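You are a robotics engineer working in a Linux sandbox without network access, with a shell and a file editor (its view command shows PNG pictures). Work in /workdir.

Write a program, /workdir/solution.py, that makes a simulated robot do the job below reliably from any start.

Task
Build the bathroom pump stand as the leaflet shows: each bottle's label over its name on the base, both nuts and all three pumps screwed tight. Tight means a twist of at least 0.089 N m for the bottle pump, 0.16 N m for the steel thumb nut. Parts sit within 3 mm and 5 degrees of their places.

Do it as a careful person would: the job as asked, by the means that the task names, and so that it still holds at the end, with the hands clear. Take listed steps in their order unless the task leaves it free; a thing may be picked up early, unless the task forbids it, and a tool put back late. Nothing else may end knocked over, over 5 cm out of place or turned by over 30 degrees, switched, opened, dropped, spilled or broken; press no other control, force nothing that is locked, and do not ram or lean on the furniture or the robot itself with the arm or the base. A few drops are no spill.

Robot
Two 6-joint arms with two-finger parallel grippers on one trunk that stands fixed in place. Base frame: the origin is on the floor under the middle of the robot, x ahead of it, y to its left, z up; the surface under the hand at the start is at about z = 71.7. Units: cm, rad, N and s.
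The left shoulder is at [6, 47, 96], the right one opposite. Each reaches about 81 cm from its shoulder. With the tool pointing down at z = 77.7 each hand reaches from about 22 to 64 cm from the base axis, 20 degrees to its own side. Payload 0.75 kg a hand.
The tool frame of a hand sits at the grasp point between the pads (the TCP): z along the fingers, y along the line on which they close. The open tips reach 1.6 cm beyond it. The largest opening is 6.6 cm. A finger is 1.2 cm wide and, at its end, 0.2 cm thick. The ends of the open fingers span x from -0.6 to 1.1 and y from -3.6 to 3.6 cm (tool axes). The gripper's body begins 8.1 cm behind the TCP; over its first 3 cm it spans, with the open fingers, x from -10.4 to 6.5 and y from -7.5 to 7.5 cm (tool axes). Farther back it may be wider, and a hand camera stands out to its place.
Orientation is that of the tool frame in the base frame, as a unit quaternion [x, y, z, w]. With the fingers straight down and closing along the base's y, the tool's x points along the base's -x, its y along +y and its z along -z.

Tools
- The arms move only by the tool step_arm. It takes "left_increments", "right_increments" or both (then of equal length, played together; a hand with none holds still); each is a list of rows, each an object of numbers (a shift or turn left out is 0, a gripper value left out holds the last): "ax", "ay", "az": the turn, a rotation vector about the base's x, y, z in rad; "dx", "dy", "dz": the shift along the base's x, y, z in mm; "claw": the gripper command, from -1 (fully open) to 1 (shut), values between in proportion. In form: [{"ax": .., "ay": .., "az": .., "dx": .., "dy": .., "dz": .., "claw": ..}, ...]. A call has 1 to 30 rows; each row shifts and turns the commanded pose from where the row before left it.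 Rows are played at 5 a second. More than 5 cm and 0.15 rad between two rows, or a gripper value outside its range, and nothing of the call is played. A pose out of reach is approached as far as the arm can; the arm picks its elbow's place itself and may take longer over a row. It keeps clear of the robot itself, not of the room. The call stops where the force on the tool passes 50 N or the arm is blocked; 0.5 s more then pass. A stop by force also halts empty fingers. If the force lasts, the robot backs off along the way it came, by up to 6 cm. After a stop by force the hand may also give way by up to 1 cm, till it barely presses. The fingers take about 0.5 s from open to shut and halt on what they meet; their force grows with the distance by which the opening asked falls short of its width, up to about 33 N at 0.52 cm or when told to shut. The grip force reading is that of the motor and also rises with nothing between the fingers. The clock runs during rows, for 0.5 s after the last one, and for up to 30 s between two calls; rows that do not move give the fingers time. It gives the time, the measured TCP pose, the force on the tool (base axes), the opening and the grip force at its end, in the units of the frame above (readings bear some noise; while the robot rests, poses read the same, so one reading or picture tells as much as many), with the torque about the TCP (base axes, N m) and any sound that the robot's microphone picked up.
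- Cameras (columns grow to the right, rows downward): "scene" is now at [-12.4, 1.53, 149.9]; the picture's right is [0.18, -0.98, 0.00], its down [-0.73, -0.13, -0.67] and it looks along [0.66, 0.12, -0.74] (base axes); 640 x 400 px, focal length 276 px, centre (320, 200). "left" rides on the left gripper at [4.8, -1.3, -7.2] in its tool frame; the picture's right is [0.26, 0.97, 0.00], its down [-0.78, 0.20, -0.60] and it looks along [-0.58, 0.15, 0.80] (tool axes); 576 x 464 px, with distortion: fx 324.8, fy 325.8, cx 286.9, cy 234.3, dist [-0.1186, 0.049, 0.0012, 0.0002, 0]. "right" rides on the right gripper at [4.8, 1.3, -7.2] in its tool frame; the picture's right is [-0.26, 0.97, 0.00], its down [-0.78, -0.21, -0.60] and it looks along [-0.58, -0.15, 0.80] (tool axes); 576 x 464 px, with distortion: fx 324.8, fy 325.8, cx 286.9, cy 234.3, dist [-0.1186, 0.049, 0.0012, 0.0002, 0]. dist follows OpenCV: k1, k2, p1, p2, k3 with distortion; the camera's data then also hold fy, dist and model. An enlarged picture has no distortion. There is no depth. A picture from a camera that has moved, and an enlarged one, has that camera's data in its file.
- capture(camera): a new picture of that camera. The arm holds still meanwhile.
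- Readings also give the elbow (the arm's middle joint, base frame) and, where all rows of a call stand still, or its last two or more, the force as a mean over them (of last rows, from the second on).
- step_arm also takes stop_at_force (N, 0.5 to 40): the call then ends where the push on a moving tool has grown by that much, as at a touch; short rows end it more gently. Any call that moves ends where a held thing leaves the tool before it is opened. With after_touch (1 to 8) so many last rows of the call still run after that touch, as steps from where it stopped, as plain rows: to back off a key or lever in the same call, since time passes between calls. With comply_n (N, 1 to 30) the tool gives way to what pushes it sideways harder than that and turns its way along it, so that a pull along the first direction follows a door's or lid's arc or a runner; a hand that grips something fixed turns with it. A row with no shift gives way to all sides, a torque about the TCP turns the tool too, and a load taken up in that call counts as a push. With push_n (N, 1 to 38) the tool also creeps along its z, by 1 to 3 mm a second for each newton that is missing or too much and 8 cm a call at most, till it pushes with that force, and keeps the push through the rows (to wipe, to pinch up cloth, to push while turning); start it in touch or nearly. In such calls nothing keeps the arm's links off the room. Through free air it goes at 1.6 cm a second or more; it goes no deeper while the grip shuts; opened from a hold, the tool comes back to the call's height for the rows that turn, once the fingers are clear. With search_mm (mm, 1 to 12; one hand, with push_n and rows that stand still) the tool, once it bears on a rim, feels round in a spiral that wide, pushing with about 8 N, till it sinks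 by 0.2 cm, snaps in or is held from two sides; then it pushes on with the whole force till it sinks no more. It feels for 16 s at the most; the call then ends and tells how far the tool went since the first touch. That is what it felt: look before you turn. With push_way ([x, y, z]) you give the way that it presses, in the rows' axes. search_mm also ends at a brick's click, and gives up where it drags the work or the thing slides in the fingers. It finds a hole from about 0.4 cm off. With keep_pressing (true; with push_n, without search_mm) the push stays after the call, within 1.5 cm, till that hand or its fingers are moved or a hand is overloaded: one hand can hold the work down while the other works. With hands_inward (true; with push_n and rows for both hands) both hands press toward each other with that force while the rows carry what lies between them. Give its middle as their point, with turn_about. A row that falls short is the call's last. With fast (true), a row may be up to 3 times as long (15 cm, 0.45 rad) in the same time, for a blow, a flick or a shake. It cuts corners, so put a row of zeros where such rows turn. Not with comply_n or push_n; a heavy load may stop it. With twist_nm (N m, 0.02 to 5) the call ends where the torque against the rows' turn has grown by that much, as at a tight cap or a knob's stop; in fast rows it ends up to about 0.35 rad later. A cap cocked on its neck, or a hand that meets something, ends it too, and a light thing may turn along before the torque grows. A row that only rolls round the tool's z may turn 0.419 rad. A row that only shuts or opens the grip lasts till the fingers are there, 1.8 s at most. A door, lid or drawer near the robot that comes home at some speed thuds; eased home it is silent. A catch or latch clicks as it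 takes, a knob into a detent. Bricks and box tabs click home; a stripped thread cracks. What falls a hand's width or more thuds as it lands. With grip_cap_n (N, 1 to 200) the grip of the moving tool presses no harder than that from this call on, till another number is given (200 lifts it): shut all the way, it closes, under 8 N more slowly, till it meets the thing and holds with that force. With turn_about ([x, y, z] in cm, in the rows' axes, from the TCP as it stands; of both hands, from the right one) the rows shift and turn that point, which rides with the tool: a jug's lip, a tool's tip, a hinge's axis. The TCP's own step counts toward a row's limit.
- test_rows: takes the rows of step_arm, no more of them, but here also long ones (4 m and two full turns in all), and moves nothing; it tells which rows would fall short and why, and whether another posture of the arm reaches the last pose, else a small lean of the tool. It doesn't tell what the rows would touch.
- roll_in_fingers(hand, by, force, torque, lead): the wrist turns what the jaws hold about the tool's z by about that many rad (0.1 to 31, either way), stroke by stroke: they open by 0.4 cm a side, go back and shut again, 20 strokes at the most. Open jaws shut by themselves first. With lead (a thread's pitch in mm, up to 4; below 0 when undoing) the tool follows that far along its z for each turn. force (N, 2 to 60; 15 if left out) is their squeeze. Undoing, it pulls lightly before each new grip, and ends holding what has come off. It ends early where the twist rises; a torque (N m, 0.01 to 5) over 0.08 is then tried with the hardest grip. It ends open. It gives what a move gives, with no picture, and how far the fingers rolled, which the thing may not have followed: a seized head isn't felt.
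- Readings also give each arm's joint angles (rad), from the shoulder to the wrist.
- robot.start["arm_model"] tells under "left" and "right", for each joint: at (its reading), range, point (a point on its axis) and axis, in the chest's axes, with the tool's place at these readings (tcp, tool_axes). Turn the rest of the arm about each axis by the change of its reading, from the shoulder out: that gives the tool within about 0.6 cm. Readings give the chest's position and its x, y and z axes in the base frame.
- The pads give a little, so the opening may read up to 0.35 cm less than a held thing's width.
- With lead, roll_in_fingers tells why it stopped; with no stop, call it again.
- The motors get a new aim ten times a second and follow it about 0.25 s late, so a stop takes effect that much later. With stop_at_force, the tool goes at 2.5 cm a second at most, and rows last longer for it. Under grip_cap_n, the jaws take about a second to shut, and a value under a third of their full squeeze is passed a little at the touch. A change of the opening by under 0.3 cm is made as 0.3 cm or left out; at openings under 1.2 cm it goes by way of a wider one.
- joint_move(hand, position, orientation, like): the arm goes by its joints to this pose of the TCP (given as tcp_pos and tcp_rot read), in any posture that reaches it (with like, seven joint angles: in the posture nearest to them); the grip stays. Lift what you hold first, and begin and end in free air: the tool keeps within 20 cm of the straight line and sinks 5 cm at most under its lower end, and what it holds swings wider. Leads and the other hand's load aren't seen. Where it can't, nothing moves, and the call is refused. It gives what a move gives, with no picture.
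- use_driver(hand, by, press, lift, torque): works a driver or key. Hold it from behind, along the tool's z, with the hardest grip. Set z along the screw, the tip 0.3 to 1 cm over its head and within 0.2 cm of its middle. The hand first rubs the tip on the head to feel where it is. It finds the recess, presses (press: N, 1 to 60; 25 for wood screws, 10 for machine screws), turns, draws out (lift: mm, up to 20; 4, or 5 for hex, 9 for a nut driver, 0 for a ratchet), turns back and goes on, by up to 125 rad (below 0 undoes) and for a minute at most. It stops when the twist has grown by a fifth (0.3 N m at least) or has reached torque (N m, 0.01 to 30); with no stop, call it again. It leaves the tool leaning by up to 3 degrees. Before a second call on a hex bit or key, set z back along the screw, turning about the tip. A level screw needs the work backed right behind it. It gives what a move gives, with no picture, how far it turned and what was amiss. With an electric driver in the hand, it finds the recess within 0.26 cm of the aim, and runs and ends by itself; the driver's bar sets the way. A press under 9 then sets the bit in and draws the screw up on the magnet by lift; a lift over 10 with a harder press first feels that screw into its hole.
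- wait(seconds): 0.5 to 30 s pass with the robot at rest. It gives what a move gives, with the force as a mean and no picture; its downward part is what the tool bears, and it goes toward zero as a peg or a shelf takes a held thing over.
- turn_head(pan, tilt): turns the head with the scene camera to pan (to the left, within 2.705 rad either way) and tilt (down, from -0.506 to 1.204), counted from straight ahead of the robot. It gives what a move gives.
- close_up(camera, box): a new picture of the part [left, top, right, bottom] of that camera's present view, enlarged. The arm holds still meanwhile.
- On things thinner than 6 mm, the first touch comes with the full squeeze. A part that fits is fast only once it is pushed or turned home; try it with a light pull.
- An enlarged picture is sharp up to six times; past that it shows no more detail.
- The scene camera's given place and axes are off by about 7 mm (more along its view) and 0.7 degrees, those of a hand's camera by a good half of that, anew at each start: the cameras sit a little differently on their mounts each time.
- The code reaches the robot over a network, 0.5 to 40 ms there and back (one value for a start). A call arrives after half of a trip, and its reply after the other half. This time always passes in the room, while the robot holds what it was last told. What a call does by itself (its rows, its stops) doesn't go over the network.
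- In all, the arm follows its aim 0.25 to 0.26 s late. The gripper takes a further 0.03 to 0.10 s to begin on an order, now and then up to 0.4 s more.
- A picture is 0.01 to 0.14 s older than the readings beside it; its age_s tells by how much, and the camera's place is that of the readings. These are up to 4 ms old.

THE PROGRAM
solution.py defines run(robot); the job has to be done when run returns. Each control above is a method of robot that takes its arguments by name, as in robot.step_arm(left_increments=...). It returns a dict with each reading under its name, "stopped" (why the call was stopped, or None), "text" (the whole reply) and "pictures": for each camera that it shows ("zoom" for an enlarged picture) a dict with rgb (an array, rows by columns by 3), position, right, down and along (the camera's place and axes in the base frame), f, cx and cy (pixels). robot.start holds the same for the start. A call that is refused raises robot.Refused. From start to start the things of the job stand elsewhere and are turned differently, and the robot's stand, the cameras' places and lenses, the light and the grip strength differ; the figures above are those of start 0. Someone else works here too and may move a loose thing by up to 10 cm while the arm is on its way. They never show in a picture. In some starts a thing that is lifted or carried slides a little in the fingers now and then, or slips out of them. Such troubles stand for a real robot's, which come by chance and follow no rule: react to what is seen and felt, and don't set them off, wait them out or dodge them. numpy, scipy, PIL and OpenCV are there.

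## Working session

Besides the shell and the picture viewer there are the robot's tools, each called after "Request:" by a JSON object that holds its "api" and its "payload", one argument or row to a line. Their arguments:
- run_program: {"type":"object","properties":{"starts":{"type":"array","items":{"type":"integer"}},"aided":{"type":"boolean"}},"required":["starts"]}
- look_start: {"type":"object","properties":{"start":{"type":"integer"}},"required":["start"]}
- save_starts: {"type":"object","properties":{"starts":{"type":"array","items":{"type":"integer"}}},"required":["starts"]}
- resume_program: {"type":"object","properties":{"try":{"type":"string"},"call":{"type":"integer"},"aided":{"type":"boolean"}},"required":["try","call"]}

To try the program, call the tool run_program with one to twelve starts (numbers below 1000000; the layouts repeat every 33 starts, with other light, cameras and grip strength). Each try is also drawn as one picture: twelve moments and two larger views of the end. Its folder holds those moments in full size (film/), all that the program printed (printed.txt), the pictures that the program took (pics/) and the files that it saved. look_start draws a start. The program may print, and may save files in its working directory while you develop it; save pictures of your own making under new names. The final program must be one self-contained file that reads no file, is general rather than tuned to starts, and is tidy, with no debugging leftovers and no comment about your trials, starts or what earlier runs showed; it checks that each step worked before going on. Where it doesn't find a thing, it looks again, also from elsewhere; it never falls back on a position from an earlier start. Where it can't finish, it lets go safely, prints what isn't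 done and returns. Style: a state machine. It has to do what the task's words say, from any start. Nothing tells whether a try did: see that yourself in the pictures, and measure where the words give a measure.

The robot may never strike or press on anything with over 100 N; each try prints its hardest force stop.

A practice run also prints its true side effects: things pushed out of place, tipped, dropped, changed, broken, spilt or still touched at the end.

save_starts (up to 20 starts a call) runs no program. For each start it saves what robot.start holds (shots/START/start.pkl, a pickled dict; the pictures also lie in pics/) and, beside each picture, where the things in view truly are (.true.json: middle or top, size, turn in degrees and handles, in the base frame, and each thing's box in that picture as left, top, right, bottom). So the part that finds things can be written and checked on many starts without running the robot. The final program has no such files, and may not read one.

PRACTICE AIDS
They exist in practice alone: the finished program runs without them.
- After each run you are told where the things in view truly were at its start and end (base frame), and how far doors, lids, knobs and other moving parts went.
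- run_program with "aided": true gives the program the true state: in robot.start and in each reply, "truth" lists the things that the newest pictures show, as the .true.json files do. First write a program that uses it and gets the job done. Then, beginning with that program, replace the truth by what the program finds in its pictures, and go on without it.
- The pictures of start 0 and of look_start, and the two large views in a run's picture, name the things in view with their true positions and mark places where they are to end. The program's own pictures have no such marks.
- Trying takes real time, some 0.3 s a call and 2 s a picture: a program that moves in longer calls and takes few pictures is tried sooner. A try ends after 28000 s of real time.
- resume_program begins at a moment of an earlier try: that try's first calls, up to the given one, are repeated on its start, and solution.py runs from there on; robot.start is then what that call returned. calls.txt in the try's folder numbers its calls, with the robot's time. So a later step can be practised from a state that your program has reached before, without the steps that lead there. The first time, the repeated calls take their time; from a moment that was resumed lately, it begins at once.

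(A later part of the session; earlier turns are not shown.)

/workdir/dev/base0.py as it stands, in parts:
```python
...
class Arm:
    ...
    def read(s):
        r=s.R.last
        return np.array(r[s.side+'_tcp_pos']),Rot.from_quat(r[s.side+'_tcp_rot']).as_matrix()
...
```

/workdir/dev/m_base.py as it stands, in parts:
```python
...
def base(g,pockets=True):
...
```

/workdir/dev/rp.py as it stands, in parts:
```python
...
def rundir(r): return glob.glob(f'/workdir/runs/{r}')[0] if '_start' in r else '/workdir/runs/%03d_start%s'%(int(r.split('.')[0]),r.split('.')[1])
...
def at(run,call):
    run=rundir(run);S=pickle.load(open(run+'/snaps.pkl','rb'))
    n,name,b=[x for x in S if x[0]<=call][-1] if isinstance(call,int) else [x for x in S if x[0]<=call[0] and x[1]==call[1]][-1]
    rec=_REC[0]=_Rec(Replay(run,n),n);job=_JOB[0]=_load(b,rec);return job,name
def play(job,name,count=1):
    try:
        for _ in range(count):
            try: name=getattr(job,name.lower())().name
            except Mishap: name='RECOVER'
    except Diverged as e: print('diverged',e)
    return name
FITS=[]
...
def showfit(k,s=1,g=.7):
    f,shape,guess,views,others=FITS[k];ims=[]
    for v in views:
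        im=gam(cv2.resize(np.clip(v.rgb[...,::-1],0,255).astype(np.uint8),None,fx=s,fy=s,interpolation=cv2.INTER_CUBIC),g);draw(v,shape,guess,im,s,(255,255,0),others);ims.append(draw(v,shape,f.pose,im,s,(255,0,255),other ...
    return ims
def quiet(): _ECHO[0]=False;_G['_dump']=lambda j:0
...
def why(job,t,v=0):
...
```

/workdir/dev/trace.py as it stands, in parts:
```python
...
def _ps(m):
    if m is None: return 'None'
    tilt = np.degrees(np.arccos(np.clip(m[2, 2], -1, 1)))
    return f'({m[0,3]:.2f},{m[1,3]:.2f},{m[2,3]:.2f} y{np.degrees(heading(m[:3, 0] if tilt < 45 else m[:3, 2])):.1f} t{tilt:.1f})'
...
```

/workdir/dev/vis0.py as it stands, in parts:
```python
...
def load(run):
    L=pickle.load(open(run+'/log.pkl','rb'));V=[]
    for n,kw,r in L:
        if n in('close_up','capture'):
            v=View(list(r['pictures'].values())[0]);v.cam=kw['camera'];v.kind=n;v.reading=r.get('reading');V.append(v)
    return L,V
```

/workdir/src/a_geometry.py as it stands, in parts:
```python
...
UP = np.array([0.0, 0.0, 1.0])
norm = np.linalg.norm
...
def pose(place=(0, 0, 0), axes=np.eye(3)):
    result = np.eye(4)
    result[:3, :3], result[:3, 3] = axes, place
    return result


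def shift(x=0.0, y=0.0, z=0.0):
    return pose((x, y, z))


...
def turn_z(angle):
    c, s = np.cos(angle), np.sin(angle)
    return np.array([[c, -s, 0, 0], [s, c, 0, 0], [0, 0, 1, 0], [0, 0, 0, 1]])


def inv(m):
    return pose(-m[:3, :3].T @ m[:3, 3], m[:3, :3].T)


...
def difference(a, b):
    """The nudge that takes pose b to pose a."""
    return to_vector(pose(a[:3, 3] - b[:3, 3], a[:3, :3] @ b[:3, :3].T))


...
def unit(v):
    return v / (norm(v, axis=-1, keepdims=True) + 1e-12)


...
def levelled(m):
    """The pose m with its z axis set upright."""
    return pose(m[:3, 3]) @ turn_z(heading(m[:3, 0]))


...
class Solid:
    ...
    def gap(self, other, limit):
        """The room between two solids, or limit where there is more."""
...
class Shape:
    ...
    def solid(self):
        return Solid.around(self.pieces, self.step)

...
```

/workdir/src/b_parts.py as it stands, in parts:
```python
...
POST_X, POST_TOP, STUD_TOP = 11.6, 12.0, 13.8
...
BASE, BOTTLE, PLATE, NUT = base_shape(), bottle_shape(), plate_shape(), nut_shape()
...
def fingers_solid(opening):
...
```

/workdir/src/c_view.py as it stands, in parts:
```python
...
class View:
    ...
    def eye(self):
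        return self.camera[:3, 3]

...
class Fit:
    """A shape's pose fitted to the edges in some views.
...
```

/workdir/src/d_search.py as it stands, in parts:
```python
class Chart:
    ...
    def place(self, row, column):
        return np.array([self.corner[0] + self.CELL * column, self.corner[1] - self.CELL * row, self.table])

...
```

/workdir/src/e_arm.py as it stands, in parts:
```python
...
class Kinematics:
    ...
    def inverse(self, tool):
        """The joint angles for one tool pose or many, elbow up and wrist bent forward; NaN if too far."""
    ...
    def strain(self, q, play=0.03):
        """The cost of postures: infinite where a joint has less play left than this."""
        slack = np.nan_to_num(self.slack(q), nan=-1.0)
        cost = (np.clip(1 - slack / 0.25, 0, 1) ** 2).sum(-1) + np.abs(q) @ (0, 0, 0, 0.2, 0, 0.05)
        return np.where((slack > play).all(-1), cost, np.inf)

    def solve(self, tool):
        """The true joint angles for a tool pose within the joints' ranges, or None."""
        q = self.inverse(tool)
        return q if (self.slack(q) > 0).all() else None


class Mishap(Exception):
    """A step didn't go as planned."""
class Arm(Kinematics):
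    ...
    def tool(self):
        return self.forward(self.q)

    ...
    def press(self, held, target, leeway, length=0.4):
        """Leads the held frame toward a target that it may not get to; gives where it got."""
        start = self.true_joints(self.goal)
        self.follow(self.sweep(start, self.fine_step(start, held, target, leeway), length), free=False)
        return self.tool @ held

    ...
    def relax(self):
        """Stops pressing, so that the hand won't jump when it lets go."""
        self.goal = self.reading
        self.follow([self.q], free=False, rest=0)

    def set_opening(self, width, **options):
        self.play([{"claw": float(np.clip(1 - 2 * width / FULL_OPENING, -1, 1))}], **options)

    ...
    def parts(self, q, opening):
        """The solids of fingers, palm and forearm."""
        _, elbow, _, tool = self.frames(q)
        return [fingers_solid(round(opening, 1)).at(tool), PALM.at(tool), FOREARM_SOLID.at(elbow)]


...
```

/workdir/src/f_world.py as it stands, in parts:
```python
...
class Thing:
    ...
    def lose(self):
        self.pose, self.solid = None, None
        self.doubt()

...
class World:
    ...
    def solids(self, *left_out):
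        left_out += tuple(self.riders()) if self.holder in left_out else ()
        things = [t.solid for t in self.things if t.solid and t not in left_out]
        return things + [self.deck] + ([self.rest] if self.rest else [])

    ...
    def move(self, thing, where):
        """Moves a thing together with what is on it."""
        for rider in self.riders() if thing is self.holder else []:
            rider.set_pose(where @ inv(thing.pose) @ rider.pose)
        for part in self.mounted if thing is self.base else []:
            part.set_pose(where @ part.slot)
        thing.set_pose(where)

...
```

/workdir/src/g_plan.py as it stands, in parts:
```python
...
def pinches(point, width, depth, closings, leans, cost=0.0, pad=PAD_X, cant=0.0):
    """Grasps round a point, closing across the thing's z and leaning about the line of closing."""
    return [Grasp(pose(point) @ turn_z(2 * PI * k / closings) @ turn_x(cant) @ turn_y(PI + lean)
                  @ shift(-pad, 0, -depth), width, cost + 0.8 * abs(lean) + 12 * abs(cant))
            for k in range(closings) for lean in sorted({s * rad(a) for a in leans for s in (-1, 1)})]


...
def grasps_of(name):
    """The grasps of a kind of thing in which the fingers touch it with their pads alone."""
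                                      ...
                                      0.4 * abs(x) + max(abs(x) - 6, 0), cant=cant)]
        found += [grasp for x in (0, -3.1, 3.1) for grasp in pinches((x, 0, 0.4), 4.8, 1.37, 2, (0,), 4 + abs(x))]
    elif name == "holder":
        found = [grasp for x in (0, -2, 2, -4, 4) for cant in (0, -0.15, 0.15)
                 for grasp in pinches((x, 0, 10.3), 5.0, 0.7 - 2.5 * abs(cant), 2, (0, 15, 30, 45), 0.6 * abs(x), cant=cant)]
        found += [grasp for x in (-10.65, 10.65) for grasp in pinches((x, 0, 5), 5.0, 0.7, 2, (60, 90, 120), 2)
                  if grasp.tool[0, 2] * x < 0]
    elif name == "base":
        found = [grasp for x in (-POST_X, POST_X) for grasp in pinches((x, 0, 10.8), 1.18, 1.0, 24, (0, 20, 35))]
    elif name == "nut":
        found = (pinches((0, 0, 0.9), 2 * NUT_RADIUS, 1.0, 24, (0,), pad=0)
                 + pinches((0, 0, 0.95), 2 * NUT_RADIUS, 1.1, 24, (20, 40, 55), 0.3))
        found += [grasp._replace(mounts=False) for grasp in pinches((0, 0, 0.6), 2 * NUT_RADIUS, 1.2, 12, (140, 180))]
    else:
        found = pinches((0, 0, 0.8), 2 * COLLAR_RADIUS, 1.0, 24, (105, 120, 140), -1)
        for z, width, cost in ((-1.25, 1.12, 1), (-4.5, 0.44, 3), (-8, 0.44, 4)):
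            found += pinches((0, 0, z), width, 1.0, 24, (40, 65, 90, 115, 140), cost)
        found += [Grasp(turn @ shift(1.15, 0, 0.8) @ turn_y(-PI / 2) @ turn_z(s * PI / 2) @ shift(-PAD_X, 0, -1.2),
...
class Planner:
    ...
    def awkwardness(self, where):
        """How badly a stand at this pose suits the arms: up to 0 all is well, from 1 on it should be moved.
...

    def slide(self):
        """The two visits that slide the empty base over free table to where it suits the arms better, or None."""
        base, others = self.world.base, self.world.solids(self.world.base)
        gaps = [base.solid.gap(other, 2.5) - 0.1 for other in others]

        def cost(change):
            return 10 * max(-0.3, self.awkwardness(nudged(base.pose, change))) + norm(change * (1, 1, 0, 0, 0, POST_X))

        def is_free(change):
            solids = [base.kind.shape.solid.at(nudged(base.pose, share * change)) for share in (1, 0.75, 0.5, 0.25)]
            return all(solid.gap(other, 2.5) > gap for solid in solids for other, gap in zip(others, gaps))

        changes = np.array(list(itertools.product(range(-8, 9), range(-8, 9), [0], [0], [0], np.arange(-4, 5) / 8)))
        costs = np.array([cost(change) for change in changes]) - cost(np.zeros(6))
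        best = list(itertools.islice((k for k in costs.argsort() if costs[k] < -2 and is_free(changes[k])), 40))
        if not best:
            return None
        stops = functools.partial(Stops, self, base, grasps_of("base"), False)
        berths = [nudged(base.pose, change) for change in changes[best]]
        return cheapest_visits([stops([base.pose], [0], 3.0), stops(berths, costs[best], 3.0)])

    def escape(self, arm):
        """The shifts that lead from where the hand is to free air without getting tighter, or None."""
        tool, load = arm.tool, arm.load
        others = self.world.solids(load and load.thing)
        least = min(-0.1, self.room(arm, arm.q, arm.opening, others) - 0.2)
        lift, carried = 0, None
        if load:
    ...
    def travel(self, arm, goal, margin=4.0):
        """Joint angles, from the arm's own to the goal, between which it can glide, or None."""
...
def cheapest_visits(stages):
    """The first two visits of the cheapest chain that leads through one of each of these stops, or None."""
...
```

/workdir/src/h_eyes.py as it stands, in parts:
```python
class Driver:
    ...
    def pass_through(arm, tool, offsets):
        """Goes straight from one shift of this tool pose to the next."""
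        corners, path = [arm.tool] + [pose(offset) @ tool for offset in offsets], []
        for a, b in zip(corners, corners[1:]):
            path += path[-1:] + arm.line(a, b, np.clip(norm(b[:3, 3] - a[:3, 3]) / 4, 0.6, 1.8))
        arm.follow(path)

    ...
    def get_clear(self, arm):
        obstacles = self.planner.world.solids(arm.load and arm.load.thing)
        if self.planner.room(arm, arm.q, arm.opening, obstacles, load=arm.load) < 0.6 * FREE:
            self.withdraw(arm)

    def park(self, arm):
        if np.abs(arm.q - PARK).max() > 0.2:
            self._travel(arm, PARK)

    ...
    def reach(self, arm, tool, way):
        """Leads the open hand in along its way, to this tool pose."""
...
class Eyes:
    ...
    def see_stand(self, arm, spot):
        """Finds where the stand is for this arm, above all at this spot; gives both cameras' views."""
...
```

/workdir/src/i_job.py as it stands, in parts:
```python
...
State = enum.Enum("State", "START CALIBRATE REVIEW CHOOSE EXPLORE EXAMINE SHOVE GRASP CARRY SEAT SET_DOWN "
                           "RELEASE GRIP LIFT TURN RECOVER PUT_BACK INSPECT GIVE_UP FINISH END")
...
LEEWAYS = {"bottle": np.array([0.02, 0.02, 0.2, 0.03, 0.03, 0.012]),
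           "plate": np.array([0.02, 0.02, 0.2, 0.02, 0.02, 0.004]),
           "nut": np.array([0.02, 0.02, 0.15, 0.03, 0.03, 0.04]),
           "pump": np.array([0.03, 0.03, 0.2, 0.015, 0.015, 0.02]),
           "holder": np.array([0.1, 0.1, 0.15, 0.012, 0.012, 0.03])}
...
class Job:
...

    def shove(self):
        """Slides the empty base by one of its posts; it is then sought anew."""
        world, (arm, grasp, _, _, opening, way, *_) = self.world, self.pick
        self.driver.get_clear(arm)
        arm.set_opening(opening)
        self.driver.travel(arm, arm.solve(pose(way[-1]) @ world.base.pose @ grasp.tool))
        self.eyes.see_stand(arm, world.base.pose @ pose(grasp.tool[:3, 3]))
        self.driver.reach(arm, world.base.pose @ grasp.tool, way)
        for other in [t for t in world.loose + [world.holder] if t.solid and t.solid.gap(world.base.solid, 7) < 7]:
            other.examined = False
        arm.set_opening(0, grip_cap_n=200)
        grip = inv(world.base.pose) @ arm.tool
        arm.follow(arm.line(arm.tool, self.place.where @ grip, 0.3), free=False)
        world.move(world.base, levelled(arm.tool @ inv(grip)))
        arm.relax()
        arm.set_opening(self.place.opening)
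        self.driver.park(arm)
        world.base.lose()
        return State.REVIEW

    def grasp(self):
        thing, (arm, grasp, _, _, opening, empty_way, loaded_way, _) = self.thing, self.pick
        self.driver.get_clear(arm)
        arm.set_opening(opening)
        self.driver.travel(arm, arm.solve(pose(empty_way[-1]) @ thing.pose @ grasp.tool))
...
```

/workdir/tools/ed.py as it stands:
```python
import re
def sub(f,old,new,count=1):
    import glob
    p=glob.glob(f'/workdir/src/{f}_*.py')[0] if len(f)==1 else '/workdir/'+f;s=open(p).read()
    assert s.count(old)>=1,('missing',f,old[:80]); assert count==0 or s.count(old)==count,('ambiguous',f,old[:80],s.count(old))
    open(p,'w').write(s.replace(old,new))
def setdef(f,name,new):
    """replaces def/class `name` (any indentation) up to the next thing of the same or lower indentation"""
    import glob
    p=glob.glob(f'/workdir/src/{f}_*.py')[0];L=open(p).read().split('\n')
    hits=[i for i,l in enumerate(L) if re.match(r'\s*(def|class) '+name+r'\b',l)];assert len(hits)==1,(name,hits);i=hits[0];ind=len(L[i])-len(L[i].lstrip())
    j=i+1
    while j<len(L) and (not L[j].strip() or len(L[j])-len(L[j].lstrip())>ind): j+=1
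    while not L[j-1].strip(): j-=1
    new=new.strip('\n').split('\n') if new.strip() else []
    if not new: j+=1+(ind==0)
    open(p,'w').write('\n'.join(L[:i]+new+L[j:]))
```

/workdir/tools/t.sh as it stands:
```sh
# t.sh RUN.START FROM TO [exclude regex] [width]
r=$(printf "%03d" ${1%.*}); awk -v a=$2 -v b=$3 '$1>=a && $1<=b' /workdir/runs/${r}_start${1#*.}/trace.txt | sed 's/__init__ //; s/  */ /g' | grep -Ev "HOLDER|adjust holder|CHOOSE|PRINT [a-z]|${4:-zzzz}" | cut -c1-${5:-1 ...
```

```bash
cd /workdir && cat > /tmp/e1.py <<'EOF'
exec(open('/workdir/tools/ed.py').read())
sub('g','''        found = [grasp for x in (-POST_X, POST_X) for grasp in pinches((x, 0, 10.8), 1.18, 1.0, 24, (0, 20, 35))]
''','''        found = [grasp for x in (0, -1, 1, -2, 2) for cant in (0, -0.12, 0.12)
                 for grasp in pinches((x, 0, 1.7), 5.4, 0.9 - 2 * abs(cant), 2, (0, 10, 20, 30), 0.3 * abs(x), cant=cant)]
''')
EOF
python3 /tmp/e1.py; cat > /tmp/d4.py <<'EOF'
exec(open('/workdir/dev/rp.py').read());quiet()
for r,c in (('49.124',98),('49.114',95),('49.93',116),('49.148',95),('49.103',0)):
    if not c: c=[x[0] for x in pickle.load(open(rundir(r)+'/snaps.pkl','rb')) if x[1]=='SHOVE'][0]
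    job,name=at(r,(c,'SHOVE'));W,P=job.world,job.planner
    print(r,c,len(grasps_of('base')),round(P.awkwardness(W.base.pose),1),why(job,W.base))
    t0=time.process_time();v=P.slide()
    if v: print('  ',v[0].arm.side,v[0].grasp.tool[:3,3].round(1),v[0].grasp.tool[:3,2].round(2),difference(v[1].where,W.base.pose).round(2),round(P.awkwardness(v[1].where),1),round(v[0].cost,1),time.process_time()-t0)
EOF
OMP_NUM_THREADS=1 python3 /tmp/d4.py; grep -n "^PALM" -A4 src/b_parts.py
```

```text
49.124 98 70 2.2 ({'p:base': 68, 'ok': 24}, (-0.0, 'p', 'base'))
   left [-0.7  0.   2.6] [ 0.  0. -1.] [2.   3.   0.   0.   0.   0.13] -0.3 1.3 0.8228290460000001
49.114 95 70 3.3 ({'p:deck': 6, 'p:base': 19}, (-0.13, 'p', 'deck'))
49.93 116 70 3.2 ({'p:base': 21, 'ok': 10}, (-0.0, 'p', 'base'))
   left [-0.2  0.   2.6] [-0.17  0.   -0.98] [-7.   -4.    0.    0.    0.   -0.25] -0.3 1.6 0.30717891799999997
49.148 95 70 2.6 ({'p:base': 49, 'ok': 10, 'p:deck': 27}, (0.04, 'p', 'deck'))
   left [-0.7  0.   2.6] [ 0.  0. -1.] [2. 3. 0. 0. 0. 0.] -0.3 1.3 0.334605158
49.103 93 70 1.8 ({'p:base': 66, 'ok': 27}, (-0.0, 'p', 'base'))
   left [0.7 0.  2.6] [-0.  0. -1.] [-1. -2.  0.  0.  0.  0.] -0.4 1.3 0.5354183959999999
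167:PALM = Solid.around([box_corners((-3.2, -7.5, -11.5), (3.2, 7.5, -8.1)),
168-                     box_corners((-10.4, -2.4, -14.5), (0, 2.4, -8.1)),
169-                     box_corners((3.0, -3.2, -11.0), (6.5, 3.2, -5.6)),
170-                     box_corners((-3.5, -3.5, -23.0), (3.5, 3.5, -11.5))], 1.0)
171-FOREARM_SOLID = Solid.around([box_corners((-3.5, -3.5, -3), (3.5, 3.5, 32))], 1.5)
```

```bash
cd /workdir && cat > /tmp/d5.py <<'EOF'
exec(open('/workdir/dev/rp.py').read());quiet()
job,name=at('49.114',(95,'SHOVE'));W,P=job.world,job.planner
print(_ps(W.base.pose),W.deck.high,W.table)
names={id(x.solid):x.name for x in W.things};names[id(W.deck)]='deck';names[id(W.rest)]='rest'
R=[]
for x in (0,-1,1,-2,2,-4.5,4.5,-6.25,6.25):
  for cant in (0,-.12,.12,-.2,.2):
    for g in pinches((x,0,1.7),5.4,.9-2*abs(cant),2,(0,5,10,15,20,30,40,50,60),0,cant=cant):
      if fingers_solid(5.9).at(g.tool).gap(BASE.solid,.3)<=.12: continue
      for A in P.arms:
        T=W.base.pose@g.tool;q=A.inverse(T)
        if not np.isfinite(A.strain(q)): continue
        r=sorted([(round(p.gap(o,2)-m,2),n,names[id(o)]) for p,m,n in zip(A.parts(q,6.6),(0,.6,.8),'fpa') for o in W.solids() if not(n=='f' and o is W.base.solid)])
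        R.append((r[:2],x,cant,A.side,g.tool[:3,2].round(2),g.tool[0,0].round(1)))
for r in sorted(R,key=lambda r:-r[0][0][0])[:12]: print(r)
EOF
OMP_NUM_THREADS=1 python3 /tmp/d5.py | sed 's/np.float64//g'
```

```text
(25.93,18.50,71.34 y127.9 t0.0) [ 17.2  64.  100. ] 71.34344581441732
([((-0.11), 'p', 'deck'), ((0.41), 'p', 'base')], 0, 0, 'left', array([-0.09,  0.  , -1.  ]), (1.0))
([((-0.13), 'p', 'deck'), ((0.3), 'p', 'base')], -1, 0, 'left', array([-0.17,  0.  , -0.98]), (1.0))
([((-0.16), 'p', 'deck'), ((0.66), 'p', 'base')], 1, 0, 'left', array([-0.,  0., -1.]), (1.0))
([((-0.22), 'p', 'base'), ((0.32), 'p', 'deck')], -2, 0, 'left', array([-0.17,  0.  , -0.98]), (1.0))
([((-0.28), 'p', 'base'), ((0.32), 'p', 'deck')], 1, 0, 'left', array([ 0.09, -0.  , -1.  ]), (1.0))
([((-0.28), 'p', 'deck'), ((0.71), 'p', 'base')], 2, 0, 'left', array([ 0.09, -0.  , -1.  ]), (1.0))
([((-0.31), 'p', 'deck'), ((-0.3), 'p', 'base')], 4.5, 0, 'left', array([ 0.34, -0.  , -0.94]), (0.9))
([((-0.33), 'p', 'base'), ((0.22), 'p', 'deck')], 2, 0, 'left', array([ 0.17, -0.  , -0.98]), (1.0))
([((-0.34), 'p', 'base'), ((0.32), 'p', 'deck')], 0, 0, 'left', array([-0.,  0., -1.]), (1.0))
([((-0.38), 'p', 'deck'), ((-0.35), 'p', 'base')], 6.25, 0, 'left', array([ 0.5 , -0.  , -0.87]), (0.9))
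([((-0.48), 'p', 'base'), ((0.32), 'p', 'deck')], -1, 0, 'left', array([-0.09,  0.  , -1.  ]), (1.0))
([((-0.66), 'p', 'deck'), ((1.16), 'f', 'deck')], 0, 0, 'left', array([-0.17,  0.  , -0.98]), (1.0))
```

```bash
cd /workdir && cat > /tmp/e1.py <<'EOF'
exec(open('/workdir/tools/ed.py').read())
sub('g','''        found = [grasp for x in (0, -1, 1, -2, 2) for cant in (0, -0.12, 0.12)
                 for grasp in pinches((x, 0, 1.7), 5.4, 0.9 - 2 * abs(cant), 2, (0, 10, 20, 30), 0.3 * abs(x), cant=cant)]
''','''        found = [grasp for x in (0, -1, 1, -2, 2)
                 for grasp in pinches((x, 0, 1.7), 5.4, 0.9, 2, (0, 5, 10, 20), 0.3 * abs(x))]
        found += [grasp for x in (-POST_X, POST_X) for grasp in pinches((x, 0, 10.8), 1.18, 1.0, 24, (0, 20, 35))]
''')
setdef('g','slide','''    def slide(self):
        """The two visits that shift the empty base over free table to where it suits the arms better, or None.

        Held by its middle pocket it can go any way; held by a post it can only be drawn lengthwise.
        """
        base, others, steps = self.world.base, self.world.solids(self.world.base), range(-8, 9)
        gaps, present = [base.solid.gap(other, 2.5) - 0.1 for other in others], self.awkwardness(base.pose)

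        def berth(move):
            return base.pose @ shift(*move[:2]) @ turn_z(move[2] / POST_X)

        def is_free(move):
            solids = [BASE.solid.at(berth(share * move)) for share in (1, 0.75, 0.5, 0.25)]
            return all(solid.gap(other, 2.5) > gap for solid in solids for other, gap in zip(others, gaps))

        for by_post in (False, True):
            moves = np.array(list(itertools.product(steps, *([[0], [0]] if by_post else [steps, range(-6, 7, 2)]))))
            costs = norm(moves, axis=1) + [10 * (max(-0.5, self.awkwardness(berth(move))) - present) for move in moves]
            best = list(itertools.islice((k for k in costs.argsort() if costs[k] < -2 and is_free(moves[k])), 40))
            if best:
                grasps = [grasp for grasp in grasps_of("base") if (grasp.width < 2) == by_post]
                stops = functools.partial(Stops, self, base, grasps, False, lift=3.0)
                visits = cheapest_visits([stops([base.pose], [0]), stops(list(map(berth, moves[best])), costs[best])])
                if visits:
                    return visits
        return None
''')
setdef('i','shove','''    def shove(self):
        """Lifts the empty base a little and shifts it to a better place; it is then sought anew."""
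        world, (arm, grasp, _, _, opening, way, *_) = self.world, self.pick
        self.driver.get_clear(arm)
        arm.set_opening(opening)
        self.driver.travel(arm, arm.solve(pose(way[-1]) @ world.base.pose @ grasp.tool))
        self.eyes.see_stand(arm, world.base.pose @ pose(grasp.tool[:3, 3]))
        self.driver.reach(arm, world.base.pose @ grasp.tool, way)
        for other in [t for t in world.loose + [world.holder] if t.solid and t.solid.gap(world.base.solid, 7) < 7]:
            other.examined = False
        arm.set_opening(0, grip_cap_n=200)
        if abs(arm.opening - grasp.width) > 0.4:
            raise Mishap("the fingers didn't close on the base")
        held = inv(arm.tool) @ world.base.pose
        for where in (world.base.pose, self.place.where):
            self.driver.pass_through(arm, where @ inv(held), [1.5 * UP])
        world.move(world.base, levelled(arm.press(held, self.place.where, LEEWAYS["holder"])))
        arm.relax()
        arm.set_opening(self.place.opening)
        self.driver.pass_through(arm, arm.tool, self.place.empty_way)
        self.driver.park(arm)
        world.base.lose()
        return State.REVIEW
''')
EOF
python3 /tmp/e1.py; OMP_NUM_THREADS=1 python3 /tmp/d4.py; cat dev/stop.py; sh tools/t.sh 49.95 415 650 'fit<|steer|see_stand|find' 200 | head -90
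```

```text
49.124 98 310 2.2 ({'ok': 301, 'p:base': 53, 'empty': 4, 'p:deck': 12}, (-0.07, 'p', 'deck'))
   left [0.3 0.  2.6] [ 0.09  0.   -1.  ] [-2.08 -2.17  0.    0.    0.   -0.17] -0.5 1.4 0.6303845929999996
49.114 95 310 3.3 ({'p:deck': 12, 'p:base': 20, 'ok': 163, 'f:deck': 71, 'empty': 1}, (0.13, 'f', 'deck'))
   left [-12.    0.   11.8] [-0.  0. -1.] [ 4.3  -5.52  0.    0.    0.    0.  ] -1.0 0.1 0.265592002
49.93 116 310 3.2 ({'p:base': 16, 'ok': 173, 'p:body wash bottle': 1}, (0.12, 'p', 'body wash bottle'))
   left [-0.3  0.   2.6] [-0.09  0.   -1.  ] [-7.1  -3.82  0.    0.    0.   -0.34] -0.4 1.4 0.30278522599999924
49.148 95 310 2.6 ({'ok': 315, 'p:base': 42, 'p:deck': 24, 'p:conditioner bottle': 2, 'empty': 6}, (0.14, 'p', 'deck'))
   left [0.3 0.  2.6] [ 0.09  0.   -1.  ] [1.68 3.63 0.   0.   0.   0.  ] -0.8 1.4 0.3874942489999995
49.103 93 310 1.8 ({'ok': 303, 'p:base': 51, 'p:deck': 10, 'empty': 5, 'p:shampoo bottle': 6}, (-0.01, 'p', 'shampoo bottle'))
   left [-0.3  0.   2.6] [-0.09  0.   -1.  ] [-1.89 -2.54  0.    0.    0.    0.  ] -1.3 1.4 0.6729993489999977
def STOP(job,name,rec): return name=='REVIEW'
def PATCH(job):
    job.stand_at_grip=job.eyes.stand_seen; job.tries[State.TURN,job.thing]=1; job.thing.twisted=34.1
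 415 455 twist 0.20 torque 0.11 z84.80 
 416 456 twist 0.20 torque 0.10 z84.80 
 417 457 twist 0.20 torque 0.14 z84.79 
 418 458 twist 0.20 torque 0.14 z84.78 
 419 458 twist 0.20 torque 0.10 z84.78 
 420 459 twist 0.20 torque 0.12 z84.76 
 421 460 twist 0.20 torque 0.18 z84.75 
 422 461 twist 0.20 torque 0.21 z84.73 
 423 462 twist 0.07 torque 0.30 z84.73 
 424 462 twist 0.07 torque 0.34 z84.75 
 425 463 twist 0.07 torque 0.42 z84.74 
 426 464 twist 0.07 torque 0.50 z84.72 
 426 464 screw 4.88 True total 37.9 tight True idle 0.107 
 431 467 fit_mounted nut0 (-11.62,-0.01,12.44 y-10.3 t1.5) TRUE z12.5 y144 t0 
 431 467 REVIEW nut0
 439 467 route nut1 None 
 439 467 blockers nut1: ['holder'] 
 439 467 route holder aside r w5.0 t1 o1.6 c0.4 @56,-31 -> r w5.0 t1 o1.6 c0.3 @41,-40 
 439 467 GRASP holder
 442 472 !! GRASP holder Mishap("the holder isn't where it was") @ grasp
 442 472 RECOVER holder
 443 475 REVIEW holder
 451 475 EXAMINE holder
 455 480 examine holder (55.67,-31.44,72.11 y93.2 t0.3) ERR[0.84 0.75 0.06] y-87 t0 w0.00 frontTrue 
 455 480 route nut1 None 
 455 480 blockers nut1: ['holder'] 
 455 480 route holder aside r w5.0 t0 o1.6 c0.4 @56,-31 -> r w5.0 t0 o1.6 c0.3 @41,-40 
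 455 480 GRASP holder
 465 491 set_opening right 0.0 -> 4.93 grip33.3 
 466 493 CARRY holder
 467 493 see_load (55.38,-31.29,77.15 y93.0 t0.4) ERR[0.9 0.88 0.2 ] y-88 t0 open4.93 
 469 497 see_load (40.96,-40.15,75.67 y-146.9 t0.8) ERR[0.92 0.51 0.22] y32 t1 open4.93 
 469 497 SET_DOWN holder
 472 500 press miss d[0.18 -0.05 0.23|-0.4 -0.2 0.3] F[-0.1, -0.6, 4.4] 
 472 500 RELEASE holder
 475 504 EXAMINE holder
 479 508 examine holder (41.30,-40.07,72.05 y-146.4 t0.5) ERR[ 0.96 0.55 -0. ] y33 t0 w0.00 frontTrue 
 479 508 EXAMINE pump1
 483 512 examine pump1 (54.38,-17.17,73.55 y162.3 t89.8) ERR[ 0.73 0.73 -0.04] y-108 t90 w0.00 frontTrue 
 483 512 EXAMINE pump0
 487 517 examine pump0 (54.94,-47.50,73.53 y17.8 t90.0) ERR[1.05 0.76 0.01] y107 t90 w0.00 frontTrue 
 487 517 route nut1 r w2.4 t40 o2.2 c0.1 @71,-31 -> r w2.4 t40 o2.2 c0.7 slot12 
 487 517 GRASP nut1
 490 521 adjust nut1 True (70.86,-31.32,72.56 y-0.0 t0.6) ERR[-0.03 1.09 0.56] y174 t0 
 497 529 set_opening right 0.0 -> 0.0 grip23.4 
 498 530 !! GRASP nut1 Mishap("the fingers didn't close on the nut") @ _take_hold<grasp
 498 530 RECOVER nut1
 500 536 REVIEW nut1
 509 536 fit_mounted nut1 None TRUE z12.5 y144 t0 
 509 536 EXAMINE nut1
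 513 543 examine nut1 (78.62,-31.85,72.05 y-0.0 t0.1) ERR[1.02 1.15 0.05] y-126 t0 w0.00 frontTrue 
 513 543 route nut1 None 
 513 543 blockers nut1: [] 
 513 543 route nut1 bold None 
 513 543 blockers nut1: [] 
 514 547 REVIEW -
 523 547 fit_mounted nut1 None TRUE z12.5 y144 t0 
 523 547 EXAMINE nut1
 527 555 examine nut1 None w0.00 frontTrue 
 527 555 !! EXAMINE nut1 Mishap("the nut isn't where it was thought") @ examine
 527 555 RECOVER nut1
 528 559 REVIEW nut1
 537 559 fit_mounted nut1 None TRUE z12.5 y144 t0 
 537 559 EXPLORE nut1
 539 564 EXPLORE nut1
 541 566 EXPLORE nut1
 543 569 EXPLORE nut1
 545 572 EXPLORE nut1
 548 577 EXPLORE nut1
 550 581 EXPLORE nut1
 553 587 EXPLORE nut1
 555 589 EXPLORE nut1
 555 589 RECOVER nut1
 556 592 REVIEW nut1
 565 592 fit_mounted nut1 None TRUE z12.5 y144 t0 
 565 592 EXAMINE nut1
 569 599 examine nut1 (78.59,-31.86,72.03 y-0.0 t0.1) ERR[0.99 1.14 0.03] y-126 t0 w0.00 frontTrue 
 569 599 route nut1 None 
 569 599 blockers nut1: [] 
 569 599 route nut1 bold None 
 569 599 blockers nut1: [] 
 570 604 REVIEW -
 579 604 fit_mounted nut1 None TRUE z12.5 y144 t0 
 579 604 EXAMINE nut1
 583 612 examine nut1 None w0.00 frontTrue 
 583 612 !! EXAMINE nut1 Mishap("the nut isn't where it was thought") @ examine
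 583 612 RECOVER nut1
 584 616 REVIEW nut1
 593 616 fit_mounted nut1 None TRUE z12.5 y144 t0 
 593 616 EXPLORE nut1
```

```bash
cd /workdir && grep -n "examine nut1" -B8 runs/049_start95/trace.txt | cut -c1-200 | head -30; sed -n '/def _search/,/def review/p;/def explore/,/def _track_stand/p' src/h_eyes.py; sed -n '/^def holder_shape/,/^def leaflet/p' src/b_parts.py
```

```text
241-  74    107 CHOOSE pump0
242-  74    107 EXAMINE nut1
243-  78    114   fit<_locate> NUT q0.59 n135 d[-0.07 0.44 -0.12|0.0 -0.0 -0.0] 
244-  78    114   fit<_locate> NUT q0.43 n155 d[0.03 0.00 0.19|-0.0 -0.0 -0.0] 
245-  78    114   fit<_locate> NUT q0.62 n134 d[0.00 0.01 -0.01|-0.1 0.1 -0.0] 
246-  78    114   fit<_locate> NUT q0.63 n134 d[0.01 0.01 -0.02|-0.1 0.1 -0.0] 
247-  78    114  find leaflet(76,2) holder(56,-31) base(34,-4) body(44,27) conditioner(59,23) shampoo(29,27) plate(48,3) nut0(31,-38) nut1(71,-31) pump0(55,-47) pump1(54,-17) pump2(30,-32) 
248-  78    114  find leaflet(76,2) holder(56,-31) base(34,-4) body(44,27) conditioner(59,23) shampoo(29,27) plate(48,3) nut0(31,-38) nut1(71,-31) pump0(55,-47) pump1(54,-17) pump2(30,-32) 
249:  78    114  examine nut1 (71.06,-30.80,72.31 y0.0 t0.4) ERR[0.16 1.6  0.31] y174 t0 w0.00 frontTrue 
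--
356- 150    194 CHOOSE conditioner
357- 150    194 EXAMINE nut1
358- 155    206   fit<_locate> NUT q0.53 n135 d[-0.07 0.41 -0.21|-0.0 -0.1 -0.0] 
359- 155    206   fit<_locate> NUT q0.36 n154 d[0.05 0.01 0.35|0.0 0.0 0.0] 
360- 155    206   fit<_locate> NUT q0.62 n134 d[-0.01 -0.03 0.04|-0.2 0.1 0.0] 
361- 155    206   fit<_locate> NUT q0.59 n134 d[0.01 0.00 -0.02|-0.2 0.1 -0.0] 
362- 155    206  find leaflet(76,2) holder(56,-31) base(34,-4) body(59,23) shampoo(44,26) plate(48,2) nut0(31,-38) nut1(71,-31) pump0(55,-47) pump1(54,-17) pump2(30,-32) 
363- 155    206  find leaflet(76,2) holder(56,-31) base(34,-4) body(59,23) shampoo(44,26) plate(48,2) nut0(31,-38) nut1(71,-31) pump0(55,-47) pump1(54,-17) pump2(30,-32) 
364: 155    206  examine nut1 (70.91,-31.04,72.58 y-0.0 t0.3) ERR[0.01 1.36 0.58] y174 t0 w0.00 frontTrue 
--
764- 509    536 CHOOSE nut1
765- 509    536 EXAMINE nut1
766- 513    543   fit<_locate> NUT q0.76 n135 d[-0.16 0.48 -0.11|-0.0 -0.0 -0.0] 
767- 513    543   fit<_locate> NUT q0.55 n154 d[0.06 0.02 0.45|-0.1 0.1 -0.0] 
768- 513    543   fit<_locate> NUT q0.75 n135 d[-0.00 -0.00 -0.00|-0.0 -0.1 -0.0] 
769- 513    543   fit<_locate> NUT q0.76 n135 d[0.04 0.01 -0.06|0.0 -0.1 -0.0] 
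770- 513    543  find leaflet(76,2) holder(41,-40) base(34,-4) nut1(79,-32) pump0(55,-47) pump1(54,-17) pump2(30,-32) 
771- 513    543  find leaflet(76,2) holder(41,-40) base(34,-4) nut1(79,-32) pump0(55,-47) pump1(54,-17) pump2(30,-32) 
772: 513    543  examine nut1 (78.62,-31.85,72.05 y-0.0 t0.1) ERR[1.02 1.15 0.05] y-126 t0 w0.00 frontTrue 
--
    def _search(self, thing, rests, views, zone, count=8, demand=1.0):
        """Fits the thing wherever the views suggest it; gives the credible poses, the best first."""
        kind, world = thing.kind, self.world
        shape, members = world.stand() if thing is world.base else (kind.sketch, [thing])
        others = world.solids(*members, *(world.mounted if thing is world.base else []))
        rivals = [t for t in world.things if t.solid and t not in members and t.slot is None
                  and {t.kind.name, kind.name} != {"nut", "pump"}]
        twins, found = [t for t in rivals if t.kind is kind and thing in world.pumps], []
        blocks = [t.solid for t in rivals] + ([world.rest] if world.rest and thing in world.nuts else [])
        charts = [Chart(view, zone, world.table, others) for view in views]
        fits = [(score, Fit(shape, where, views, kind.spread(where), 0.5, others))
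                for pattern in ([shape] if thing is world.base else kind.patterns)
                for score, where in (fallen_nuts if rests is NUT_FALLEN else candidates)(pattern, rests, charts, count)]
        for rank, (score, fit) in enumerate(sorted(fits, key=lambda pair: -pair[0] - pair[1].quality)):
            if (rank < 4 or thing in world.nuts) and fit.quality > 0.2:
                fit = refitted(fit, shape, views, kind.spread(fit.pose), others)
            shown = fit.count / max(1, sum(len(shape.outline(fit.pose, view.camera)[0]) for view in views))
            solid, worth = shape.solid.at(fit.pose), merit(kind, fit, views, others)
            if (worth > demand * kind.quality + 0.2 * max(0, 0.7 - shown) and shown > 0.3
                    and not any(solid.clashes(block) for block in blocks)
                    and not any(solid.hides(t.solid.cores, views[0].eye).mean() > 0.45 for t in twins)
                    and self._is_new(thing, fit.pose, self.refuted)):
                found.append((score + worth, fit.pose))
        return [where for _, where in sorted(found, key=lambda pair: -pair[0])]

    def _is_new(self, thing, where, refuted=()):
        """Tells whether a pose is neither that of a like thing nor one that has been refuted, twice if it is large."""
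        def count(places):
            return sum(kind is thing.kind and norm((where - other)[:3, 2:]) < 1.5 for kind, other in places)

        world = self.world
        taken = [(t.kind, t.pose) for t in world.parts if t.solid and t is not thing]
        if world.plate.solid:
            taken += [(KINDS["nut"], world.plate.pose @ shift(x, 0, -0.9)) for x in world.pockets]
        return not count(taken) and count(refuted) < (1 if thing in world.nuts + world.pumps else 2)

    def refute(self, thing):
        """Loses a thing, and for a while doesn't take anything in that place for it."""
        self.refuted.append((thing.kind, thing.pose))
        thing.lose()

    def _adopt(self, thing, where):
        """Takes a newly found pose. Nothing sinks into what bears it, and no end changes places with its like."""
        world = self.world
        if thing.last_pose is not None and thing in (world.base, world.holder):
            where = max((where, where @ turn_z(PI)), key=lambda m: np.sum(m[:3, :3] * thing.last_pose[:3, :3]))
        if thing in world.nuts + world.pumps:
            where = shift(z=max(world.table - 0.1 - thing.kind.sketch.solid.at(where).low[2], 0)) @ where
        if thing is world.plate and abs(where[2, 3] - world.table - REST_HEIGHT) < 0.6:
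            where = shift(z=max(world.table + REST_HEIGHT - 0.1 - where[2, 3], 0)) @ where
            world.rest = REST.solid.at(where @ shift(z=-REST_HEIGHT))
        if thing is world.base:
            where = self.stand_seen = levelled(where)
            world.move(thing, where)
        thing.set_pose(where)

    def find(self, view, things, zone=ZONE):
        """Searches a view for those of these things that are lost; at last a weak likeness does for large ones."""
        small = [t for t in self.world.pumps + self.world.nuts if t in things]
        large = [t for t in things if t not in small]
        fallen = [t for t in things if t.moves or np.mean(t.unexplored) < 0.7]
        for group, demand, sought in ((0, 1, large), (1, 1, large), (0, 0.8, large), (0, 1, small), (1, 1, small),
                                      (2, 1, fallen)):
            failed, lost = set(), [t for t in sought if t.pose is None and group < len(t.kind.rests)]
            while any(t.kind not in failed for t in lost):
                thing = next(t for t in lost if t.kind not in failed)
                found = self._search(thing, thing.kind.rests[group], [view], zone, demand=demand)
                lost.remove(thing)
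                if found:
                    self._adopt(thing, found[0])
                    failed.clear()
                else:
                    failed.add(thing.kind)
                    lost.append(thing)

    def _find_on_stand(self):
        """Looks in the free slots for each lost part that has been handled."""
        world = self.world
        lost = [t for t in world.parts if t.pose is None and t.moves]
        views = lost and [self.scene(FINISHED_STAND.at(world.base.pose).points, 1.5)]
        for thing in lost:
            for slot in {round(slot[0, 3]): slot for slot in world.slots(thing)[0][::-1]}.values():
                seen = self._fit_mounted(thing, world.base.pose @ slot, views)
                if seen is None and thing.twisted > 2 * PI:
                    seen = world.base.pose @ slot
                if seen is not None and self._is_new(thing, seen, self.refuted):
                    thing.set_pose(seen)
                    break

    def review(self):
    def explore(self, thing):
        """Looks with a hand's camera where a lost thing is most likely to be hidden."""
        world = self.world
        points, solids = world.grid + UP * (world.table + 1), world.solids()
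        outside = np.min([solid.distance(points) for solid in solids], 0) > 0.3
        in_reach = np.min([norm(points - arm.shoulder, axis=1) for arm in self.rig.arms], 0) < 76
        weight = world.unseen * thing.unexplored * outside * in_reach
        anchor = world.holder.last_pose if thing.last_pose is None and thing in world.pumps else thing.last_pose
        if anchor is not None:
            weight *= 0.1 + np.exp(-norm(points - anchor[:3, 3], axis=1) / 12)
        heaps = cv2.GaussianBlur(weight.reshape(world.grid_shape), (0, 0), 2.5).ravel()
        middle = points[(heaps * weight ** 0.2).argmax()]
        apart = norm(points - middle, axis=1)
        wanted = (apart < 9) & (weight > 0.3 * weight[apart < 9].max())
        thing.unexplored = thing.unexplored * np.where(wanted, 0.4, 1)
        view = self.look_at(points[wanted], 33, solids, lambda toward, _: 2 * (1 - toward[..., 2]), margin=12)
        if view:
            self.find(view, world.things, (middle[:2] - 20, middle[:2] + 20))
            for lost in [t for t in world.things if t.pose is None]:
                lost.unexplored = lost.unexplored * np.where(view.shows(points, solids, 40) & (apart < 16), 0.15, 1)

    def _locate(self, thing, views):
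        """Finds the exact pose of a thing that is near where it was thought; tells whether it is there."""
        kind, others, on_stand = thing.kind, self.world.solids(thing), self.world.on_stand(thing.pose)
        seen = self._fit_mounted(thing, thing.pose, views) if on_stand else None
        if seen is not None:
            thing.set_pose(seen)
            return True
        fits = [Fit(kind.sketch, thing.pose, views, LOOSE if on_stand else kind.spread(thing.pose), 0.8, others)]
        if kind.name == "nut":
            fits.append(Fit(NUT, fits[0].pose @ NUT_FLIPPED, views, kind.spread(thing.pose), 0.8, others))
        for rests in kind.rests:
            if max(min(fit.quality, merit(kind, fit, views, others)) for fit in fits) > max(kind.quality + 0.12, 0.75):
                break
            found = self._search(thing, rests, views[:2], (thing.pose[:2, 3] - 6, thing.pose[:2, 3] + 6), 4, 0.85)
            found.sort(key=lambda where: norm(where[:3, 3] - thing.pose[:3, 3]) // 2.5)
            fits += [Fit(kind.sketch, where, views, kind.spread(where), 0.3, others) for where in found[:1]]
        fit = max(fits, key=lambda f: merit(kind, f, views, others))
        singly = (merit(kind, Fit(kind.sketch, fit.pose, [view], UPRIGHT, 0.4, others), [view], others) for view in views)
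        there = merit(kind, fit, views, others) > 0.85 * kind.quality or min(singly) > kind.quality
        if not there or not self._is_new(thing, fit.pose):
            return False
        if kind.name == "pump":
            fit = Fit(PUMP, spout_turn(fit.pose, views, others), views, LOOSE, 0.2, others)
        self._adopt(thing, fit.pose)
        return True

    def _read_label(self, bottle, views):
        """Turns the bottle's pose to its label; gives the faces that are still in question."""
        faces, others = [bottle.pose @ turn for turn in turned(EYE, 2 * PI, PI / 2)], self.world.solids(bottle)
        band = np.vstack([put(face, [(x, -BOTTLE_HALF, z) for x in (-1.2, 0, 1.2) for z in (9.3, 10.2)]) for face in faces])
        colours = [colour for view in views for colour in view.look_up(band, self.world.solids())]
        bottle.warmth = warmth(colours) if colours else bottle.warmth
        readings = [[mark for mark in (lettering(view, face, others) for view in views) if mark is not None] for face in faces]
        marks = np.array([np.mean(reading) if reading else np.nan for reading in readings])
        open_faces = [face for face, mark in zip(faces, marks) if not mark < 0.025]
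        if np.nan_to_num(marks).max() > 0.045 or not np.isnan(marks).any():
            open_faces = [faces[np.nanargmax(marks)]]
        bottle.set_pose(open_faces[0])
        bottle.front_known = len(open_faces) == 1
        if bottle.front_known:
            fits = [Fit(bottle.shape, bottle.pose @ turn_z(yaw), views, bottle.kind.spread(bottle.pose), 0.3, others)
                    for yaw in (0, -0.08, 0.08)]
            bottle.set_pose(max(fits, key=lambda fit: fit.quality).pose)
        return [] if bottle.front_known else open_faces

    def examine(self, thing):
        """Looks at a thing closely from two or more sides, and loses it if it isn't there."""
        world, views = self.world, []
        faces = [thing.pose @ turn for turn in turned(EYE, 2 * PI, PI / 2)] if thing in world.bottles else []

        def wish(toward, _):
            cost = 1.5 * np.abs(toward[..., 2] - 0.85)
            for earlier in views:
                apart = norm(toward - unit(earlier.eye - thing.solid.points.mean(0)), axis=-1)
                cost = cost + 7 * np.clip(1 - apart / 0.7, 0, 1)
            return cost - sum(1.5 * (toward @ face[:3, 1] < -0.4) for face in faces)

        while len(views) < (5 if faces else 2):
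            points = thing.solid.points[::len(thing.solid.points) // 40]
            view = self.look_at(points, thing.kind.distance, world.solids(thing), wish)
            views += [view] if view else []
            if (len(views) > 1 or not view) and not self._locate(thing, views or [self.scene(points)]):
                self.refute(thing)
                return
            if len(views) > 1 and thing in world.bottles:
                faces = self._read_label(thing, views)
            if not view:
                break
        thing.examined, thing.unexplored = True, 1.0
        if world.holder.solid and thing is not world.holder:
            self.adjust(world.holder, views, (0.4, 0.4, 0.2, 0.003, 0.003, 0.02), 60)
        for view in views[:2]:
            self.find(view, world.nuts + world.pumps, (thing.solid.low[:2] - 6, thing.solid.high[:2] + 6))

    def adjust(self, thing, views, spread, least=15):
        """Corrects a thing's pose a little; tells False if it should show in these views and doesn't."""
        fit = Fit(thing.shape, thing.pose, views, spread, 0.5, self.world.solids(thing))
        if fit.count >= least and fit.quality > 0.8 * thing.kind.quality:
            self._adopt(thing, fit.pose)
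            return True
        return fit.count < least

    def _track_stand(self, view):
def holder_shape():
    shape = Shape(0.8)
    shape.box((-11.25, -4.47, 0), (11.25, 4.47, 0.6))
    shape.box((-11.25, -2.5, 9.85), (11.25, 2.5, 10.7))
    for z, half_y in ((0, 4.47), (0.6, 4.47), (9.85, 2.5), (10.7, 2.5)):
        shape.frame(0, 0, z, 11.25, half_y, 20, 6)
    for s in (-1, 1):
        shape.box((s * 10.65 - 0.6, -2.5, 0.6), (s * 10.65 + 0.6, 2.5, 9.85))
        for x, y in itertools.product((10.05, 11.25), (-2.5, 2.5)):
            shape.line((s * x, y, 0.6), (s * x, y, 9.85), (0, y, 0), 8)
    for x in (-6.55, 0, 6.55):
        shape.ring(x, 0, 10.7, 0.73, 12)
    return shape


def rest_shape():
    shape = Shape(0.8)
    shape.box((-9.6, -1.0, 0), (9.6, 1.0, 0.6))
    for x in (-9.6, 8.2):
        shape.box((x, -3.2, 0), (x + 1.4, 3.2, REST_HEIGHT))
    return shape


def leaflet_shape():
```

```bash
cd /workdir && cat > /tmp/d6.py <<'EOF'
exec(open('/workdir/dev/rp.py').read());quiet()
ims=[]
for c,st in ((150,'EXAMINE'),(487,'GRASP')):
    job,name=at('49.95',(c,st));FITS.clear();play(job,name,1)
    k=[i for i,f in enumerate(FITS) if f[1] is NUT][0]
    f,shape,guess,views,others=FITS[k]
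    print('table',job.world.table)
    for v in views:
        print(v.eye.round(1),round(v.f))
        for z in (0,.55):
            d=unit(guess[:3,3]-v.eye);g=pose(d*(job.world.table+z-guess[2,3])/d[2])@guess
            g=Fit(NUT,g,[v],(.6,.6,.01,.01,.01,.1),.8,others);g=Fit(NUT,g.pose,[v],(.6,.6,.01,.01,.01,.1),.5,others);h=Fit(NUT,g.pose,[v],(2,2,2,.01,.01,.1),.3,others)
            print('  ',z,_ps(g.pose),round(g.quality,2),'free',_ps(h.pose),round(h.quality,2))
    ims+=[cv2.resize(i,(432,348)) for i in showfit(k)]
cv2.imwrite('/workdir/v/a.png',np.hstack(ims))
EOF
OMP_NUM_THREADS=1 python3 /tmp/d6.py; sed -n '/^class Fit/,/^class Drift/p' src/c_view.py
```

```text
table 72.13112453454363
[ 61.5 -31.5  90.8] 884
   0 (71.75,-31.35,72.13 y0.0 t0.1) 0.96 free (71.73,-31.35,72.17 y0.0 t0.1) 0.94
   0.55 (71.46,-31.37,72.68 y-0.0 t0.1) 0.94 free (71.72,-31.35,72.19 y-0.0 t0.1) 0.94
[ 65.9 -45.8  87.4] 899
   0 (72.13,-31.59,72.13 y-0.0 t0.1) 0.18 free (72.14,-31.59,72.13 y-0.0 t0.1) 0.16
   0.55 (71.96,-32.10,72.68 y-0.0 t0.1) 0.19 free (71.96,-32.14,72.73 y-0.0 t0.1) 0.18
table 72.13112453454363
[ 59.  -29.4  79.7] 580
   0 (71.71,-31.50,72.13 y0.1 t0.3) 0.97 free (71.61,-31.48,72.19 y0.1 t0.3) 0.94
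   0.55 (70.63,-31.27,72.68 y-0.2 t0.5) 0.68 free (71.54,-31.47,72.22 y-0.2 t0.4) 0.94
class Fit:
    """A shape's pose fitted to the edges in some views.

    spread tells how far the pose, or else the pivot, may be off (a nudge); reach how far an edge is
    sought at first. Of the count edge samples that should show, quality is the share that was found.
    """

    FINEST = 0.12

    def __init__(self, shape, guess, views, spread, reach=0.5, others=(), pivot=None):
        root = (np.eye(6) if pivot is None else lever(guess, pivot)) / np.c_[list(spread)]
        prior, self.pose = root.T @ root, guess
        self.quality, self.count, self.information = 0.0, 0, np.zeros((6, 6))
        rounds = int(np.ceil(np.log(self.FINEST / reach) / np.log(0.62))) + 1
        for width in reach * 0.62 ** np.arange(rounds):
            found = [m for m in (self._measure(shape, v, width, others) for v in views) if m]
            if not found:
                self.quality, self.count = 0.0, 0
                return
            slope, offset, strength, scatter = (np.concatenate(column) for column in zip(*found))
            pull = prior @ difference(guess, self.pose)
            change = np.zeros(6)
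            for _ in range(6):
                weight = strength / (1 + ((offset - slope @ change) / scatter) ** 2) ** 2
                self.information = slope.T @ (slope * weight[:, None])
                change = np.linalg.solve(self.information + prior, slope.T @ (weight * offset) + pull)
            self.pose = nudged(self.pose, change)
            hits = (np.abs(offset - slope @ change) < 1) & (strength > 0.3)
            self.quality, self.count = hits.mean(), len(hits)

    def _measure(self, shape, view, width, others):
        """How each sample moves with the pose, and where its edge is, in units of its tolerance."""
        place, pixels, normal, tone = view.outline(shape, self.pose, others)
        if not len(place):
            return None
        depth = (place - view.eye) @ view.camera[:3, 2]
        scale = view.f / np.median(depth)
        tolerance = max(1.0, self.FINEST / 2 * scale)
        reach = int(np.clip(width * scale, 2 * tolerance, 45) + 0.5)
        inward = -((pixels - view.centre) * normal).sum(1)
        gradient = np.c_[view.f * normal, inward] @ view.camera[:3, :3].T / depth[:, None]
        slope = np.c_[gradient, np.cross(place - self.pose[:3, 3], gradient)]
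        offset, strength = view.find_edges(pixels, normal, tone, reach)
        return slope / tolerance, offset / tolerance, strength, np.full(len(place), 0.3 * reach / tolerance)


def refitted(fit, shape, views, spread, others):
    """A fit, or a clearly better one that starts a little beside it."""
    steps = np.diag([0.35, 0.35, 0, 0, 0, 0.5 / norm(shape.solid.at(fit.pose).points[:, :2].std(0))])[[0, 1, 5, 2]]
    steps[3, :3] = 0.4 * unit(views[0].eye - fit.pose[:3, 3])
    for step, sign in itertools.product(steps, (-1, 1)):
        if fit.quality < 0.8:
            other = Fit(shape, nudged(fit.pose, sign * step), views, spread, 0.4, others)
            fit = other if other.quality > fit.quality + 0.06 and other.count > 0.8 * fit.count else fit
    return fit


class Drift:
```

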